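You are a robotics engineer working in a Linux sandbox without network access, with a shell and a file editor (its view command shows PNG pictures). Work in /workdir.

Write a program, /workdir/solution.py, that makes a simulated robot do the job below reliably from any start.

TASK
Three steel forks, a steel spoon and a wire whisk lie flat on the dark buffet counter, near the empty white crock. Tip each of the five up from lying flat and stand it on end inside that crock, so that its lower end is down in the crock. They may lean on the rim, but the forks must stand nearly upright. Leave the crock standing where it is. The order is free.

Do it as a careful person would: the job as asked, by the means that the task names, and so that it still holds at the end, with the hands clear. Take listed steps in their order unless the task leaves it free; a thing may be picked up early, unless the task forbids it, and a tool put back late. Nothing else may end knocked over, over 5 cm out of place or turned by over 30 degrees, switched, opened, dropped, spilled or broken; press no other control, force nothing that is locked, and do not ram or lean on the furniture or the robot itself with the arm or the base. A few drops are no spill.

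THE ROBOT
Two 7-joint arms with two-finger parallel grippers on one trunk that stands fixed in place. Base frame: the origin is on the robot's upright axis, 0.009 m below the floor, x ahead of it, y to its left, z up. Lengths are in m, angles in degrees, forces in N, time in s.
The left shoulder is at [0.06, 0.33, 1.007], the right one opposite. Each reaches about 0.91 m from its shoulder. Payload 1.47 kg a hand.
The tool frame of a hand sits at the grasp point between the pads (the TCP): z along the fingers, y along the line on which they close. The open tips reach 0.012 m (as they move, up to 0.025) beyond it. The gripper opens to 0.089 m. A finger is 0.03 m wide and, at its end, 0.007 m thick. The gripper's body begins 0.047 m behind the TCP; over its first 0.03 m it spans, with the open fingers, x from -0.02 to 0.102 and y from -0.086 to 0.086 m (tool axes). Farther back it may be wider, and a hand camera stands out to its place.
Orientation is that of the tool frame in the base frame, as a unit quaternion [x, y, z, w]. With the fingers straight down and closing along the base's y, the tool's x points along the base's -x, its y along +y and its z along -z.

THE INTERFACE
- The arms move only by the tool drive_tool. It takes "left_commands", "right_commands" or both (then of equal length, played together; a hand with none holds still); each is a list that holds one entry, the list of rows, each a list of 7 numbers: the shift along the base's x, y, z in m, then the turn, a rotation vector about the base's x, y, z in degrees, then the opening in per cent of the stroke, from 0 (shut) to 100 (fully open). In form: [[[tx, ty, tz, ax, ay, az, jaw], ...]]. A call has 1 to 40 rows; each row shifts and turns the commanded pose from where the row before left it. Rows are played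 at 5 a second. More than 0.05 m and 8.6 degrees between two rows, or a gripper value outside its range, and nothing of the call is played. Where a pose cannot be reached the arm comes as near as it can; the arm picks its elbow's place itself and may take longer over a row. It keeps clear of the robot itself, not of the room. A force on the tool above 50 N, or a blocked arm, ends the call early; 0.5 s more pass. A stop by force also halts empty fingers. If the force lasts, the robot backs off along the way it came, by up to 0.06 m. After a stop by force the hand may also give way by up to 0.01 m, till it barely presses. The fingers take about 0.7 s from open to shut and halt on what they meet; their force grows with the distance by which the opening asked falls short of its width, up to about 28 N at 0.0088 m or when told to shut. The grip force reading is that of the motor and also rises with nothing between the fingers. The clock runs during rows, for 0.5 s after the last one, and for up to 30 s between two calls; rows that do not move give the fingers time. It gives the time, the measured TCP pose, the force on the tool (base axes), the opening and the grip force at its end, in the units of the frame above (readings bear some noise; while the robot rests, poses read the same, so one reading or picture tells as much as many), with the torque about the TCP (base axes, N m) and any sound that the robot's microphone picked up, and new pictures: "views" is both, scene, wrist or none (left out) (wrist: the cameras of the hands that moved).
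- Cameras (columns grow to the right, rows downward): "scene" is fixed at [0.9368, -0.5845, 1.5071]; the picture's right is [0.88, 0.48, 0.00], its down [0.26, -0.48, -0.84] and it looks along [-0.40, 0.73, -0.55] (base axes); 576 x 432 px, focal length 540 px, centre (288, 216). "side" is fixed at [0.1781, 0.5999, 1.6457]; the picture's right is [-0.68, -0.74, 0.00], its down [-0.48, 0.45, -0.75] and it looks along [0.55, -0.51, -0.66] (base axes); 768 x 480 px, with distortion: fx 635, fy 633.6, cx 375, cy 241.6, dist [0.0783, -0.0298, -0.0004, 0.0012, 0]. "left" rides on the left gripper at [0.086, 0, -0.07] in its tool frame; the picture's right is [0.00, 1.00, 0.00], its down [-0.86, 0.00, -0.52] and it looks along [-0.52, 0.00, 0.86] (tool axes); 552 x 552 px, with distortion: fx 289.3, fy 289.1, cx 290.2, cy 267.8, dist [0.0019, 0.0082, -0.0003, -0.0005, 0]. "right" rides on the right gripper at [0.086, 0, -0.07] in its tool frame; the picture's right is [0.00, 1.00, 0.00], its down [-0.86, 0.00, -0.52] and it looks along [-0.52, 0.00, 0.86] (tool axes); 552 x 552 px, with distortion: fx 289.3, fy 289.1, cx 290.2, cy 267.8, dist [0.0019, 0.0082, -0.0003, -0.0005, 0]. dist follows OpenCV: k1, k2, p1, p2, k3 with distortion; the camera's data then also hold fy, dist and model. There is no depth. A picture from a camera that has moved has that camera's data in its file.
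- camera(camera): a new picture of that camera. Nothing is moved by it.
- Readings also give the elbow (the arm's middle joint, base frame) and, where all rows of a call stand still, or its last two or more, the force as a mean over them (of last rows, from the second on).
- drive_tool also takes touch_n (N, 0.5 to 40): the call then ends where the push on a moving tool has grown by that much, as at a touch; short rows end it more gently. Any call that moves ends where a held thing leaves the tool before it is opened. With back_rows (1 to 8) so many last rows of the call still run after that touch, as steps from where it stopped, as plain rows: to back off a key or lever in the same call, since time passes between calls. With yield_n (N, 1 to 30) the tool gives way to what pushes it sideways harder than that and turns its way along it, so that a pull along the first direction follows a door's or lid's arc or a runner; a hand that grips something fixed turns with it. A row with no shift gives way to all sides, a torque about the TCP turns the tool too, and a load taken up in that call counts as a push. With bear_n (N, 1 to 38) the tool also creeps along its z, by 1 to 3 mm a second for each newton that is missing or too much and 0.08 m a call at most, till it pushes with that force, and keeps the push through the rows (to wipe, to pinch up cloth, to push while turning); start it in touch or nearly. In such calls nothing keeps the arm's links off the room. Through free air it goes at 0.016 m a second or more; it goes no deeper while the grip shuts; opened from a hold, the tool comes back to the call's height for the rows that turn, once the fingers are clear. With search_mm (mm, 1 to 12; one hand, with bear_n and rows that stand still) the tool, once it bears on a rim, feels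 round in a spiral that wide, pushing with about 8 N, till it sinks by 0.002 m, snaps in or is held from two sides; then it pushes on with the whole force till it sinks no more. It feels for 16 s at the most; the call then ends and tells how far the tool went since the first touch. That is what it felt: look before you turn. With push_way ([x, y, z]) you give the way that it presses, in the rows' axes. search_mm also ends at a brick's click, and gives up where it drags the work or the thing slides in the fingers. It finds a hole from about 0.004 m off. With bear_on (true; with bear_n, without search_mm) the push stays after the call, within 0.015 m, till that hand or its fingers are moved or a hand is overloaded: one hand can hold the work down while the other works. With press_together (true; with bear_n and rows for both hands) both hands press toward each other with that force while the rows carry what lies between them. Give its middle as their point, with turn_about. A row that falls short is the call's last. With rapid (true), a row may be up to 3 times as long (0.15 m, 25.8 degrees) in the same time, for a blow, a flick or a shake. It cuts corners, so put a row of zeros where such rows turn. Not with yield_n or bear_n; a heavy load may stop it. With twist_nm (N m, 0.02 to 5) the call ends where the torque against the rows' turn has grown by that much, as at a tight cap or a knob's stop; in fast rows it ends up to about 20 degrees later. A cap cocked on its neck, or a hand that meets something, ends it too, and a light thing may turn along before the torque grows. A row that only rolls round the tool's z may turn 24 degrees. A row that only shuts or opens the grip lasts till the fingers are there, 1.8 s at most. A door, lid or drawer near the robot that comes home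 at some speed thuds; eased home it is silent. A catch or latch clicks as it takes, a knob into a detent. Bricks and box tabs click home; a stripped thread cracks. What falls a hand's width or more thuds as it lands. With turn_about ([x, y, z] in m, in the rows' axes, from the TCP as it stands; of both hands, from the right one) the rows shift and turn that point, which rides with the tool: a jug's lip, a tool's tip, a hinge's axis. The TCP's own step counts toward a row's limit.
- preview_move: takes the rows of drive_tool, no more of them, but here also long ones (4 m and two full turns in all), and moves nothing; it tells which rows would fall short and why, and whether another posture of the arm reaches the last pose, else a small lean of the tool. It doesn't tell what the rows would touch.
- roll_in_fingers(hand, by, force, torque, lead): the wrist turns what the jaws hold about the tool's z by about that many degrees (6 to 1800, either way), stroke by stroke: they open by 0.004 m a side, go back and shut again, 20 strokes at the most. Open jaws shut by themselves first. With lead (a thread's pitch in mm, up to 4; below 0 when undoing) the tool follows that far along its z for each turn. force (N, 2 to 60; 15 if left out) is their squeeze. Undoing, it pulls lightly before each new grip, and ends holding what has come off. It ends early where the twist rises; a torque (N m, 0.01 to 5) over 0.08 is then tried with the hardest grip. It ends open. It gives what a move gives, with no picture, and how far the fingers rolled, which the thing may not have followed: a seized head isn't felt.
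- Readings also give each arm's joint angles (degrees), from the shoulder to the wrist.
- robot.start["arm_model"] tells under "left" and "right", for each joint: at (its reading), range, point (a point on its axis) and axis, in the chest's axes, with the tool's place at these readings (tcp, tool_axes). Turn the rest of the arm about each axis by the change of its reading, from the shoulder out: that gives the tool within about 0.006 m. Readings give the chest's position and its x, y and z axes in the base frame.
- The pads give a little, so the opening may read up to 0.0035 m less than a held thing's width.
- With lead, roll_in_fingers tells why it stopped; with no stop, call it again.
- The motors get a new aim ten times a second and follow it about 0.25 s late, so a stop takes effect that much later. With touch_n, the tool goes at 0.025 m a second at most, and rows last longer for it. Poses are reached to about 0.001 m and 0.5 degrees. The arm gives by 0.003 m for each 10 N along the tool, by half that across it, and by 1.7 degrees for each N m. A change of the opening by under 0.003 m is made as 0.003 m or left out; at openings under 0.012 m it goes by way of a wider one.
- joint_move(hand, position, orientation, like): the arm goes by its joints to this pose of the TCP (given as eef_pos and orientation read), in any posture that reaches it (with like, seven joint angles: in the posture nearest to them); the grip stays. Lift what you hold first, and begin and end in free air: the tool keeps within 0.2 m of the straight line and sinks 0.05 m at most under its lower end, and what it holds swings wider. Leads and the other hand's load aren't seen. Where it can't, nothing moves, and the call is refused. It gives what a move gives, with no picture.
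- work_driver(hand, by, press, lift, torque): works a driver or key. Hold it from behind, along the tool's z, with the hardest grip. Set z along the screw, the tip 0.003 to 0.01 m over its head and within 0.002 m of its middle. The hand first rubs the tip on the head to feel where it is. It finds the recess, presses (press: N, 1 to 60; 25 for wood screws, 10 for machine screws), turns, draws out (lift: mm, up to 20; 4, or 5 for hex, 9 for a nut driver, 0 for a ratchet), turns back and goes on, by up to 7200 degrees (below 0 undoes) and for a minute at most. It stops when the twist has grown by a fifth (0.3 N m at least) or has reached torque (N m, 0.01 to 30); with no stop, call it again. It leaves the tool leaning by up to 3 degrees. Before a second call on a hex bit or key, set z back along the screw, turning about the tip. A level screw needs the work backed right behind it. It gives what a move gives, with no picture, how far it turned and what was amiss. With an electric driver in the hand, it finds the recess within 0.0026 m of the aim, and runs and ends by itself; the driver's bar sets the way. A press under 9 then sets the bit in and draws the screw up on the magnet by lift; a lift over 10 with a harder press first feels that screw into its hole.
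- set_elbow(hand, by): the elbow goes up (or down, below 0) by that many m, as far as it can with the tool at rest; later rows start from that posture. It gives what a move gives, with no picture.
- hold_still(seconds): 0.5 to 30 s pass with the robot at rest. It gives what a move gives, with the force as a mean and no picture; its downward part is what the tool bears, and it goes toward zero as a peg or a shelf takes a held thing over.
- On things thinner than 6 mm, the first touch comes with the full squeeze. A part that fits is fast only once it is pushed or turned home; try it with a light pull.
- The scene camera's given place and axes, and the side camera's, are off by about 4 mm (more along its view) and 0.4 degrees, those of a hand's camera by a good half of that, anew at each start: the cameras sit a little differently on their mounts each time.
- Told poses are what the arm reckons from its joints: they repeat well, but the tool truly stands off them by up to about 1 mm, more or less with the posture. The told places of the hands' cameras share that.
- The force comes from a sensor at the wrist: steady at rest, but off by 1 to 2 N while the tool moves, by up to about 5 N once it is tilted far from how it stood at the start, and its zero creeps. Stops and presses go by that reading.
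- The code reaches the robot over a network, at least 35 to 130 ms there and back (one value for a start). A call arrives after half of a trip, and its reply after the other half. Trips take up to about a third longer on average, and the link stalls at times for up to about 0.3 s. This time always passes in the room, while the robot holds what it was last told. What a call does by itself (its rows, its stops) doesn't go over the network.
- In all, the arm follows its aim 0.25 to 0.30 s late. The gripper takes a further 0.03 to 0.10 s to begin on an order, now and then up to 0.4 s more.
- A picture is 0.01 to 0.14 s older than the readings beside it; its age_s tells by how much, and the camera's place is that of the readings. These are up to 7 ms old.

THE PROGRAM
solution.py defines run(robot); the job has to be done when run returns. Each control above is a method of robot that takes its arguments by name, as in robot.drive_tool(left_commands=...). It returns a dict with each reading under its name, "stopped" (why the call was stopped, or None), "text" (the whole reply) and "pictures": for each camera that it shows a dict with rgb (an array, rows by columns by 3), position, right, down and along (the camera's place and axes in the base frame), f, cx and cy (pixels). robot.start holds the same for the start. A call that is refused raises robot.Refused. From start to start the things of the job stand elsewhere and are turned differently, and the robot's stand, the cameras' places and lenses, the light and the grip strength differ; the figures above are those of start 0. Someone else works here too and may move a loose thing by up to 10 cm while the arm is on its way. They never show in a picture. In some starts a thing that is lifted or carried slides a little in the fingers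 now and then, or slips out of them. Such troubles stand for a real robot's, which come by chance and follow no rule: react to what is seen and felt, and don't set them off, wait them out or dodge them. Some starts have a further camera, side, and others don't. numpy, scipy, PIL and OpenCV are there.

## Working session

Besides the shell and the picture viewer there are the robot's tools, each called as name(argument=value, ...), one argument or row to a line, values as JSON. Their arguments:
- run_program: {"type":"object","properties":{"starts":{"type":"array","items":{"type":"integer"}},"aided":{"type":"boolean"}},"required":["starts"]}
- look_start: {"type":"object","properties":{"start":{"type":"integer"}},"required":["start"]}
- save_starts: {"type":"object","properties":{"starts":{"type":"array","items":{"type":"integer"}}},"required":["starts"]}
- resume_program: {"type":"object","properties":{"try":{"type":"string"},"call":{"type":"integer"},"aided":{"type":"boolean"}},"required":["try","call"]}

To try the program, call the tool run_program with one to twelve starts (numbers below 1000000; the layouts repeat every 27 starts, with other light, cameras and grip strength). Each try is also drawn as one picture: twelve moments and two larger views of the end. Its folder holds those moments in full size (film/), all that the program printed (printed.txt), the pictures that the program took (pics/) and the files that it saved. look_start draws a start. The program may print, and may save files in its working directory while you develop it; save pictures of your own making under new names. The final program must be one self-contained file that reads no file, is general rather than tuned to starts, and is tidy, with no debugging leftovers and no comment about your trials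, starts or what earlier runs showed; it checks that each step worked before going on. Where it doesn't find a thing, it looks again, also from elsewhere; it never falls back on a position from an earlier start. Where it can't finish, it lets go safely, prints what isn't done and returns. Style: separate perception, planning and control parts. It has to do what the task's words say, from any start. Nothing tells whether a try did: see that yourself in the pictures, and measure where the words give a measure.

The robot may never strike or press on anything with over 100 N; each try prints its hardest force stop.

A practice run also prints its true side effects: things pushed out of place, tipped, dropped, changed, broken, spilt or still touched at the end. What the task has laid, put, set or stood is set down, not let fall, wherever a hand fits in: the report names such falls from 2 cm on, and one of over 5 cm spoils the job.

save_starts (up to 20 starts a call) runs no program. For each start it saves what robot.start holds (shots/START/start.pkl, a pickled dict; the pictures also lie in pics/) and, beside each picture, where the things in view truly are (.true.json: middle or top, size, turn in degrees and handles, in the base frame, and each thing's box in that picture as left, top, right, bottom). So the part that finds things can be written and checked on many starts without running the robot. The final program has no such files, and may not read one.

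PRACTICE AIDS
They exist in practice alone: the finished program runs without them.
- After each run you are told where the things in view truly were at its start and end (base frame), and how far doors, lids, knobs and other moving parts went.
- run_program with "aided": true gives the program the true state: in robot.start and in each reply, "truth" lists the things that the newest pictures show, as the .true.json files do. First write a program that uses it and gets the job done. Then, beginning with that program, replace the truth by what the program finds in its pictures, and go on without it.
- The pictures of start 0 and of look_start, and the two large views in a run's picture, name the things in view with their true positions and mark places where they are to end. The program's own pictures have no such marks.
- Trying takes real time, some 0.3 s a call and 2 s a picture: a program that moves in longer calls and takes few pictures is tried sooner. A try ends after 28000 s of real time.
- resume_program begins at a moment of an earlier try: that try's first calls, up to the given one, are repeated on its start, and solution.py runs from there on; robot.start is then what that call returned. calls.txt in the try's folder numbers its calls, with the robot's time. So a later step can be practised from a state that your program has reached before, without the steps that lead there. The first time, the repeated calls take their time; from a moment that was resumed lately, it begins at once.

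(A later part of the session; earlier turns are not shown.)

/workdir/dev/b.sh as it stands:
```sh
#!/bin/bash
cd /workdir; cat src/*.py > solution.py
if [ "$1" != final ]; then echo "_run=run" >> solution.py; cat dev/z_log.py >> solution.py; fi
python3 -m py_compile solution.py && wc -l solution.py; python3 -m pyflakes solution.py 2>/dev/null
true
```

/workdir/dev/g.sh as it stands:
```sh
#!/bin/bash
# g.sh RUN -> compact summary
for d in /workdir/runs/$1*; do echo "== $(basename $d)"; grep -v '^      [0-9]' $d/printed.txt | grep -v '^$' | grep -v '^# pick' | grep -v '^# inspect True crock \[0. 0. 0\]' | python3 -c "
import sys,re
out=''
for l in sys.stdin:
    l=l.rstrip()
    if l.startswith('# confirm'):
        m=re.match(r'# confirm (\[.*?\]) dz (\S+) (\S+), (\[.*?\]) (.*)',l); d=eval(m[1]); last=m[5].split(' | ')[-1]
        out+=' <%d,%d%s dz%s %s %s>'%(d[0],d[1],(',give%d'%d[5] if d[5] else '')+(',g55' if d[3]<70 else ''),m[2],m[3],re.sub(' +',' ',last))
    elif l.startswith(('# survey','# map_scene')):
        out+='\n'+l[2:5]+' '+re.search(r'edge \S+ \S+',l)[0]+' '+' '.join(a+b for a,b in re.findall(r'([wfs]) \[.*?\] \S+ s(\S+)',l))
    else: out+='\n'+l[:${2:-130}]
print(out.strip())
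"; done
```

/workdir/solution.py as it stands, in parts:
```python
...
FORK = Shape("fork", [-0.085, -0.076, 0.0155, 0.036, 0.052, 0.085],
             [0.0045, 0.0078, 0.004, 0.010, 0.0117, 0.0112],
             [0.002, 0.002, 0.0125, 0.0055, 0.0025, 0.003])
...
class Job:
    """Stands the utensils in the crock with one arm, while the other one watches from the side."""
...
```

resume_program(
  try="059_start1189",
  call=32,
  aided=true,
)

```text
start 1189: the program ran to its end; ended at 633 s after 272 calls; force stops 0; side effects: none; picture: runs/062_start1189/film.png
truly, at the start (base frame, m): fork middle [0.669, 0.014, 0.855], turned 178.0 degrees; fork middle [0.649, 0.102, 0.855], turned -3.0 degrees; fork middle [0.643, 0.17, 0.855], turned -26.0 degrees; spoon middle [0.67, -0.075, 0.855], turned 4.0 degrees; cutlery crock middle [0.829, 0.093, 0.916], turned -3.0 degrees; whisk middle [0.711, 0.313, 0.875], turned -168.0 degrees; serving tongs middle [0.586, -0.34, 0.892], turned -89.0 degrees
truly, at the end (base frame, m): fork middle [0.788, 0.098, 0.938], turned -60.0 degrees; fork middle [0.799, 0.064, 0.938], turned 6.0 degrees; fork middle [0.815, 0.132, 0.938], turned -66.0 degrees; spoon middle [0.845, 0.058, 0.936], turned 120.0 degrees; cutlery crock middle [0.829, 0.093, 0.916], turned -3.0 degrees; whisk middle [0.86, 0.116, 0.999], turned 30.0 degrees; serving tongs middle [0.586, -0.34, 0.892], turned -89.0 degrees; bread loaf middle [0.69, -0.263, 0.913], turned -90.0 degrees; bread loaf middle [0.681, -0.438, 0.913], turned -90.0 degrees; bread board middle [0.636, -0.348, 0.863], turned -89.0 degrees
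truly, parts that move: milk jug lid turns from 0 (shut) to 85 (open) degrees: -0 at the start, -0 to -0 on the way, -0 at the end; cereal-side toaster cancel button slides from 0 (shut) to 2 (open) mm: -0 at the start, -0 to -0 on the way, -0 at the end; cereal-side toaster browning dial turns from 0 (shut) to 250 (open) degrees: 100 at the start, 100 to 100 on the way, 100 at the end; granola dispenser knob turns from 0 (shut) to 360 (open) degrees: -0 at the start, -0 to -0 on the way, -0 at the end; oat rings dispenser knob turns from 0 (shut) to 360 (open) degrees: -0 at the start, -0 to -0 on the way, -0 at the end; cereal cabinet drawer slides from 0 (shut) to 400 (open) mm: 0 at the start, 0 to 0 on the way, 0 at the end; corn flakes dispenser knob turns from 0 (shut) to 360 (open) degrees: -0 at the start, -0 to -0 on the way, -0 at the end; cereal-side toaster lever slides from 0 (shut) to 76 (open) mm: -0 at the start, -0 to -0 on the way, -0 at the end
```

```bash
cd /workdir && dev/g.sh 062 200
```

```text
== 062_start1189
sur edge 0.25 -3 w0.75 s0.85 f0.83 f0.79 f0.75
Looking again: the fingers did not come down on the counter
sur edge 0.25 -3 w0.76 s0.87 f0.84 f0.79 f0.76
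# slide spoon st -0.05 by [0.006 0.06  0.   ]
sur edge 0.248 -3 w0.77 s0.86 f0.84 f0.79 f0.76 <-45,-40 dz-1 0.91 s[2 1 0] t81> <44,40 dz-3 0.61 w[-2 -4 1] t75> <125,-50 dz0 0.81 f[2 0 0] t100>
# FAKE BLOCK 2.8 <-174,-40 dz-0 0.82 f[ 2 -3 0] t101> <-123,30 dz1 0.8 f[2 0 0] t100>
All five stand in the crock
```

```bash
cd /workdir && dev/b.sh && cat >> solution.py <<'E'

_lo2=Job.lower; _B={'n':0}; _ins=Job.insert
def _ins2(j,g,p):
    if len(j.scene.standing)==3: _B['n']+=1
    return _ins(j,g,p)
def _lower2(j,plan):
    if plan.standing.shape==FORK and len(j.scene.standing)==3 and _B['n']==1:
        print('# FAKE BLOCK',round(plan.cost,1)); return False
    return _lo2(j,plan)
Job.lower=_lower2; Job.insert=_ins2
E
```

```text
1688 solution.py
```

run_program(
  starts=[1188,1190,1192,1196,1193,1065],
  aided=true,
)

```text
start 1188: the program ran to its end; ended at 509 s after 256 calls; force stops 0; side effects: none; picture: runs/063_start1188/film.png
truly, at the start (base frame, m): fork middle [0.743, -0.01, 0.866], turned -2.0 degrees; crock top [0.882, 0.067, 0.865], turned -3.0 degrees; fork middle [0.702, 0.076, 0.866], turned -3.0 degrees; fork middle [0.706, 0.146, 0.866], turned -3.0 degrees; spoon middle [0.725, -0.112, 0.866], turned 20.0 degrees; cutlery crock middle [0.882, 0.067, 0.927], turned -3.0 degrees; whisk middle [0.762, 0.3, 0.886], turned -149.0 degrees
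truly, at the end (base frame, m): fork middle [0.84, 0.076, 0.949], turned -19.0 degrees; crock top [0.882, 0.067, 0.865], turned -3.0 degrees; fork middle [0.853, 0.036, 0.949], turned -3.0 degrees; fork middle [0.859, 0.102, 0.949], turned -49.0 degrees; spoon middle [0.905, 0.038, 0.946], turned 164.0 degrees; cutlery crock middle [0.882, 0.067, 0.927], turned -3.0 degrees; whisk middle [0.913, 0.095, 1.008], turned 32.0 degrees; serving tongs middle [0.639, -0.365, 0.902], turned -89.0 degrees; bread loaf middle [0.743, -0.288, 0.923], turned -90.0 degrees; bread loaf middle [0.733, -0.464, 0.923], turned -90.0 degrees; bread board middle [0.688, -0.374, 0.873], turned -89.0 degrees
truly, parts that move: milk jug lid turns from 0 (shut) to 85 (open) degrees: -0 at the start, -0 to -0 on the way, -0 at the end; cereal-side toaster cancel button slides from 0 (shut) to 2 (open) mm: -0 at the start, -0 to -0 on the way, -0 at the end; cereal-side toaster browning dial turns from 0 (shut) to 250 (open) degrees: 100 at the start, 100 to 100 on the way, 100 at the end; granola dispenser knob turns from 0 (shut) to 360 (open) degrees: -0 at the start, -0 to -0 on the way, -0 at the end; oat rings dispenser knob turns from 0 (shut) to 360 (open) degrees: -0 at the start, -0 to -0 on the way, -0 at the end; cereal cabinet drawer slides from 0 (shut) to 400 (open) mm: 0 at the start, 0 to 0 on the way, 0 at the end; corn flakes dispenser knob turns from 0 (shut) to 360 (open) degrees: -0 at the start, -0 to -0 on the way, -0 at the end; cereal-side toaster lever slides from 0 (shut) to 76 (open) mm: -0 at the start, -0 to -0 on the way, -0 at the end

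start 1190: the program ran to its end; ended at 561 s after 278 calls; force stops 0; side effects: none; picture: runs/063_start1190/film.png
truly, at the start (base frame, m): fork middle [0.636, 0.09, 0.862], turned -3.0 degrees; fork middle [0.64, 0.16, 0.862], turned -3.0 degrees; fork middle [0.658, 0.259, 0.862], turned -133.0 degrees; spoon middle [0.706, -0.003, 0.862], turned 5.0 degrees; cutlery crock middle [0.82, 0.15, 0.923], turned -3.0 degrees; whisk middle [0.712, 0.406, 0.882], turned -17.0 degrees
truly, at the end (base frame, m): fork middle [0.805, 0.191, 0.946], turned -63.0 degrees; fork middle [0.779, 0.163, 0.945], turned -14.0 degrees; fork middle [0.785, 0.125, 0.945], turned 36.0 degrees; spoon middle [0.84, 0.121, 0.942], turned 117.0 degrees; cutlery crock middle [0.82, 0.15, 0.923], turned -3.0 degrees; whisk middle [0.851, 0.177, 1.006], turned 14.0 degrees; serving tongs middle [0.575, -0.281, 0.898], turned -89.0 degrees; bread loaf middle [0.669, -0.38, 0.919], turned -90.0 degrees; butter portion middle [0.891, -0.504, 1.202], turned -94.0 degrees; bread loaf middle [0.679, -0.205, 0.919], turned -90.0 degrees; bread board middle [0.624, -0.29, 0.869], turned -89.0 degrees; butter portion middle [0.953, -0.51, 1.202], turned -96.0 degrees
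truly, parts that move: milk jug lid turns from 0 (shut) to 85 (open) degrees: -0 at the start, -0 to -0 on the way, -0 at the end; cereal-side toaster cancel button slides from 0 (shut) to 2 (open) mm: -0 at the start, -0 to -0 on the way, -0 at the end; cereal-side toaster browning dial turns from 0 (shut) to 250 (open) degrees: 100 at the start, 100 to 100 on the way, 100 at the end; granola dispenser knob turns from 0 (shut) to 360 (open) degrees: -0 at the start, -0 to -0 on the way, -0 at the end; oat rings dispenser knob turns from 0 (shut) to 360 (open) degrees: -0 at the start, -0 to -0 on the way, -0 at the end; cereal cabinet drawer slides from 0 (shut) to 400 (open) mm: 0 at the start, 0 to 0 on the way, 0 at the end; corn flakes dispenser knob turns from 0 (shut) to 360 (open) degrees: -0 at the start, -0 to -0 on the way, -0 at the end; cereal-side toaster lever slides from 0 (shut) to 76 (open) mm: -0 at the start, -0 to -0 on the way, -0 at the end

start 1192: the program ran to its end; ended at 568 s after 281 calls; force stops 0; side effects: none; picture: runs/063_start1192/film.png
truly, at the start (base frame, m): fork middle [0.553, -0.325, 0.866], turned 38.0 degrees; fork middle [0.651, -0.214, 0.866], turned -39.0 degrees; fork middle [0.695, -0.16, 0.866], turned -39.0 degrees; spoon middle [0.647, -0.417, 0.867], turned 146.0 degrees; cutlery crock middle [0.791, -0.328, 0.927], turned -39.0 degrees; whisk middle [0.807, -0.125, 0.886], turned -48.0 degrees
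truly, at the end (base frame, m): fork middle [0.774, -0.288, 0.949], turned -56.0 degrees; fork middle [0.749, -0.324, 0.949], turned -11.0 degrees; fork middle [0.763, -0.355, 0.948], turned 14.0 degrees; spoon middle [0.821, -0.351, 0.947], turned 132.0 degrees; cutlery crock middle [0.791, -0.328, 0.927], turned -39.0 degrees; whisk middle [0.82, -0.292, 1.006], turned 41.0 degrees; bread loaf middle [0.47, -0.533, 0.924], turned -126.0 degrees; apple middle [1.011, 0.286, 1.081], turned -65.0 degrees; serving tongs middle [0.341, -0.534, 0.903], turned -125.0 degrees
truly, parts that move: chafing dish heat dial turns from 0 (shut) to 120 (open) degrees: 0 at the start, 0 to 0 on the way, 0 at the end; chafing dish lid turns from 0 (shut) to 68 (open) degrees: -0 at the start, -0 to -0 on the way, -0 at the end; milk jug lid turns from 0 (shut) to 85 (open) degrees: -0 at the start, -0 to -0 on the way, -0 at the end; cereal-side toaster cancel button slides from 0 (shut) to 2 (open) mm: -0 at the start, -0 to -0 on the way, -0 at the end; cereal-side toaster browning dial turns from 0 (shut) to 250 (open) degrees: 100 at the start, 100 to 100 on the way, 100 at the end; granola dispenser knob turns from 0 (shut) to 360 (open) degrees: -0 at the start, -0 to -0 on the way, -0 at the end; oat rings dispenser knob turns from 0 (shut) to 360 (open) degrees: -0 at the start, -0 to -0 on the way, -0 at the end; cereal cabinet drawer slides from 0 (shut) to 400 (open) mm: 0 at the start, 0 to 0 on the way, 0 at the end

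start 1196: the program ran to its end; ended at 565 s after 272 calls; force stops 0; side effects: none; picture: runs/063_start1196/film.png
truly, at the start (base frame, m): fork middle [0.532, -0.383, 0.859], turned 125.0 degrees; crock top [0.701, -0.444, 0.858], turned -47.0 degrees; fork middle [0.577, -0.313, 0.859], turned -47.0 degrees; fork middle [0.718, -0.312, 0.859], turned -44.0 degrees; spoon middle [0.517, -0.505, 0.859], turned -44.0 degrees; cutlery crock middle [0.701, -0.444, 0.92], turned -47.0 degrees; whisk middle [0.79, -0.217, 0.879], turned -73.0 degrees
truly, at the end (base frame, m): fork middle [0.682, -0.408, 0.942], turned -66.0 degrees; fork middle [0.659, -0.441, 0.942], turned -28.0 degrees; fork middle [0.674, -0.476, 0.942], turned -1.0 degrees; spoon middle [0.725, -0.475, 0.939], turned 143.0 degrees; cutlery crock middle [0.702, -0.445, 0.92], turned -47.0 degrees; whisk middle [0.735, -0.414, 1.0], turned 28.0 degrees; apple middle [1.001, 0.134, 1.073], turned -72.0 degrees
truly, parts that move: chafing dish lid turns from 0 (shut) to 68 (open) degrees: -0 at the start, -0 to -0 on the way, -0 at the end; chafing dish heat dial turns from 0 (shut) to 120 (open) degrees: 0 at the start, 0 to 0 on the way, 0 at the end; milk jug lid turns from 0 (shut) to 85 (open) degrees: -0 at the start, -0 to -0 on the way, -0 at the end; cereal-side toaster cancel button slides from 0 (shut) to 2 (open) mm: -0 at the start, -0 to -0 on the way, -0 at the end; cereal-side toaster browning dial turns from 0 (shut) to 250 (open) degrees: 100 at the start, 100 to 100 on the way, 100 at the end; granola dispenser knob turns from 0 (shut) to 360 (open) degrees: -0 at the start, -0 to -0 on the way, -0 at the end; oat rings dispenser knob turns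 from 0 (shut) to 360 (open) degrees: -0 at the start, -0 to -0 on the way, -0 at the end; cereal cabinet drawer slides from 0 (shut) to 400 (open) mm: 0 at the start, 0 to 0 on the way, 0 at the end

start 1193: the program ran to its end; ended at 516 s after 260 calls; force stops 0; side effects: none; picture: runs/063_start1193/film.png
truly, at the start (base frame, m): fork middle [0.622, 0.028, 0.861], turned -6.0 degrees; fork middle [0.629, 0.098, 0.861], turned -6.0 degrees; fork middle [0.728, 0.182, 0.861], turned 39.0 degrees; spoon middle [0.609, -0.086, 0.862], turned -42.0 degrees; cutlery crock middle [0.778, 0.034, 0.922], turned -5.0 degrees; whisk middle [0.727, 0.319, 0.881], turned 167.0 degrees; serving tongs middle [0.543, -0.34, 0.898], turned -92.0 degrees; bread loaf middle [0.651, -0.268, 0.919], turned -93.0 degrees
truly, at the end (base frame, m): fork middle [0.746, 0.007, 0.944], turned 28.0 degrees; fork middle [0.771, 0.076, 0.944], turned -76.0 degrees; fork middle [0.74, 0.048, 0.944], turned -22.0 degrees; spoon middle [0.794, -0.001, 0.942], turned 113.0 degrees; cutlery crock middle [0.778, 0.034, 0.922], turned -5.0 degrees; whisk middle [0.813, 0.048, 1.004], turned 12.0 degrees; serving tongs middle [0.543, -0.34, 0.898], turned -92.0 degrees; bread loaf middle [0.633, -0.443, 0.919], turned -93.0 degrees; bread loaf middle [0.651, -0.268, 0.919], turned -93.0 degrees; bread board middle [0.592, -0.351, 0.869], turned -92.0 degrees
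truly, parts that move: milk jug lid turns from 0 (shut) to 85 (open) degrees: -0 at the start, -0 to -0 on the way, -0 at the end; cereal-side toaster cancel button slides from 0 (shut) to 2 (open) mm: -0 at the start, -0 to -0 on the way, -0 at the end; cereal-side toaster browning dial turns from 0 (shut) to 250 (open) degrees: 100 at the start, 100 to 100 on the way, 100 at the end; granola dispenser knob turns from 0 (shut) to 360 (open) degrees: -0 at the start, -0 to -0 on the way, -0 at the end; oat rings dispenser knob turns from 0 (shut) to 360 (open) degrees: -0 at the start, -0 to -0 on the way, -0 at the end; cereal cabinet drawer slides from 0 (shut) to 400 (open) mm: 0 at the start, 0 to 0 on the way, 0 at the end; corn flakes dispenser knob turns from 0 (shut) to 360 (open) degrees: -0 at the start, -0 to -0 on the way, -0 at the end; cereal-side toaster lever slides from 0 (shut) to 76 (open) mm: -0 at the start, -0 to -0 on the way, -0 at the end

start 1065: the program ran to its end; ended at 555 s after 276 calls; force stops 0; side effects: none; picture: runs/063_start1065/film.png
truly, at the start (base frame, m): fork middle [0.639, 0.063, 0.859], turned 175.0 degrees; fork middle [0.649, 0.137, 0.859], turned -3.0 degrees; fork middle [0.652, 0.207, 0.859], turned -3.0 degrees; spoon middle [0.732, 0.007, 0.859], turned -5.0 degrees; cutlery crock middle [0.828, 0.129, 0.92], turned -3.0 degrees; whisk middle [0.715, 0.343, 0.879], turned 37.0 degrees; serving tongs middle [0.589, -0.305, 0.895], turned -89.0 degrees
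truly, at the end (base frame, m): fork middle [0.815, 0.17, 0.942], turned -64.0 degrees; fork middle [0.788, 0.141, 0.942], turned -15.0 degrees; fork middle [0.797, 0.102, 0.941], turned 15.0 degrees; spoon middle [0.849, 0.098, 0.939], turned 118.0 degrees; cutlery crock middle [0.828, 0.129, 0.92], turned -3.0 degrees; whisk middle [0.86, 0.157, 1.002], turned 21.0 degrees; serving tongs middle [0.589, -0.305, 0.895], turned -89.0 degrees; bread loaf middle [0.684, -0.403, 0.916], turned -90.0 degrees; bread loaf middle [0.692, -0.227, 0.916], turned -90.0 degrees; butter portion middle [0.907, -0.525, 1.199], turned -93.0 degrees; bread board middle [0.638, -0.313, 0.866], turned -89.0 degrees
truly, parts that move: milk jug lid turns from 0 (shut) to 85 (open) degrees: -0 at the start, -0 to -0 on the way, -0 at the end; cereal cabinet drawer slides from 0 (shut) to 400 (open) mm: 75.9 at the start, 75.9 to 75.9 on the way, 75.9 at the end; cereal-side toaster cancel button slides from 0 (shut) to 2 (open) mm: -0 at the start, -0 to -0 on the way, -0 at the end; cereal-side toaster browning dial turns from 0 (shut) to 250 (open) degrees: 100 at the start, 100 to 100 on the way, 100 at the end; granola dispenser knob turns from 0 (shut) to 360 (open) degrees: -0 at the start, -0 to -0 on the way, -0 at the end; oat rings dispenser knob turns from 0 (shut) to 360 (open) degrees: -0 at the start, -0 to -0 on the way, -0 at the end; corn flakes dispenser knob turns from 0 (shut) to 360 (open) degrees: -0 at the start, -0 to -0 on the way, -0 at the end; cereal-side toaster lever slides from 0 (shut) to 76 (open) mm: -0 at the start, -0 to -0 on the way, -0 at the end
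```

```bash
cd /workdir && dev/g.sh 063 160; rm -rf dev/src_v14; cp -r src dev/src_v14; dev/b.sh final; cp solution.py dev/final_v14.py; tail -15 solution.py; grep -c -E "pickle|truth|_Spy" solution.py
```

```text
== 063_start1065
sur edge 0.25 -3 w0.72 s0.89 f0.83 f0.82 f0.77 <-45,-40 dz-0 0.89 s[-2 0 -1] t80> <45,0 dz-3 0.62 w[-2 -7 -4] t82>
Looking again: the fork is no longer where it was
sur edge 0.25 -3 f0.85 f0.82 f0.77 <125,-50 dz1 0.76 f[ 0 -1 -2] t98>
# FAKE BLOCK 2.8
# FAKE BLOCK 8.9
Looking again: the way into the crock is blocked
sur edge 0.25 -3 f0.77 f0.77
# PREVIEW left hand would fall short: row 21, 22, 23, 24 (row 21: the arm is stretched; short by 0.013 m and 8.0 degrees; another posture of the arm reaches the
# PREVIEW left hand would fall short: row 20, 21, 22, 23, 24 (row 20: the arm is stretched; short by 0.007 m and 4.0 degrees; another posture of the arm reaches <-123,30 dz1 0.73 f[ 4 -1 -1] t100> <-180,0 dz-0 0.88 f[ 0 0 -2] t98>
All five stand in the crock
== 063_start1188
sur edge 0.248 -3 w0.74 f0.82 s0.81 f0.79 f0.74 <-45,-20 dz1 0.87 s[-10 -5 0] t81>
# inspect False crock [0. 0. 0] score 0.43 shift [-0.  1. -0] turn [  0. -15.  -1] err [-6  1 -4] t102 <45,0 dz-1 0.61 w[ -7 -10 1] t83> <-180,0 dz3 0.86 f[-1 2 -1] t98>
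# FAKE BLOCK 4.2
Looking again: the way into the crock is blocked
sur edge 0.248 -3 f0.82 f0.74 <137,-30 dz2 0.73 f[ 2 -1 -1] t98> <-121,20 dz2 0.74 f[-1 0 -1] t96>
All five stand in the crock
== 063_start1190
sur edge 0.25 -4 w0.70 s0.82 f0.82 f0.78 f0.72
Looking again: the spoon is no longer where it was
sur edge 0.25 -4 w0.68 f0.82 f0.79 s0.78 f0.73 <-45,-40 dz2 0.87 s[-3 1 0] t79>
# inspect False crock [0. 0. 0] score 0.61 shift [ 2.  2. -0] turn [ 0. -4.  2] err [-2  1 -3] t90 <45,0 dz-1 0.63 w[-2 -5 -5] t79> <125,-50 dz2 0.81 f[-2 1 -2] t96>
# FAKE BLOCK 3.4
Looking again: the way into the crock is blocked
sur edge 0.25 -4 f0.77 f0.71 <-125,50 dz4 0.73 f[ 2 0 -1] t99> <-180,0 dz1 0.94 f[-2 0 -1] t98>
All five stand in the crock
== 063_start1192
sur edge 0.252 -40 w0.73 f0.87 f0.86 f0.79 s0.77 <-45,-40 dz1 0.92 s[-2 -1 0] t80>
# inspect False crock [0. 0. 0] score 0.83 shift [ 5.  5. -1] turn [0. 6. 2] err [-2 10  1] t87
# inspect False crock [0. 0. 0] score 0.56 shift [1. 5. 1] turn [ 0.  2. -0] err [ 2  9 -3] t93
# inspect False crock [0. 0. 0] score 0.76 shift [-3.  3. -4] turn [-0. -0.  3] err [-1  1 -8] t88 <45,-40 dz-5 0.61 w[-1 -8 -1] t92> <125,-50 dz2 0.82 f[-5 -3 0] t98>
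# FAKE BLOCK 3.6
# FAKE BLOCK 12.1
Looking again: the way into the crock is blocked
sur edge 0.252 -40 f0.87 f0.78 <-133,10,give16 dz2 0.91 f[ 6 -3 1] t102> <-180,-10 dz1 0.83 f[ 3 -3 0] t100>
All five stand in the crock
== 063_start1193
sur edge 0.225 -6 w0.66 f0.88 f0.88 f0.86 s0.80 <-45,-40 dz-2 0.9 s[ 1 0 -1] t82>
# inspect False crock [0. 0. 0] score 0.50 shift [-1. -0. -3] turn [ 0. -4.  1] err [-2 -1 -7] t86 <43,40 dz-7 0.7 w[ 0 -4 0] t73> <125,-50 dz-3 0.73 f[ 2 -2 -1] t99>
# FAKE BLOCK 3.4
Looking again: the way into the crock is blocked
sur edge 0.225 -6 f0.86 f0.83 <-125,50 dz-2 0.88 f[ 0 3 -1] t98> <-180,0 dz-2 0.91 f[ 2 1 -1] t100>
All five stand in the crock
== 063_start1196
sur edge 0.25 -47 w0.68 s0.89 f0.88 f0.84 f0.79 <-45,-40 dz1 0.89 s[-1 1 0] t80> <45,-40 dz2 0.62 w[ -8 -13 -4] t90> <125,-50 dz-0 0.83 f[ 2 2 -1] t98>
# FAKE BLOCK 3.6
# FAKE BLOCK 12.1
Looking again: stopped in row 13 (right hand): the held thing left the tool; the commanded pose is now the measured one
sur edge 0.25 -47 f0.85 f0.78 <-121,20 dz0 0.85 f[ 2 0 -1] t98> <-180,-10 dz-1 0.86 f[-1 3 -1] t97>
All five stand in the crock
1612 solution.py
                failures += 1
        self.let_go()
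        self.withdraw()


def run(robot):
    job = Job(robot)
    try:
        job.work()
    except (Trouble, robot.Refused) as trouble:
        print(f"Stopped: {trouble}")
    for shape in job.missing():
        print(f"Not done: a {shape.name} is not known to stand in the crock")
    if not job.missing():
        print("All five stand in the crock")
0
```

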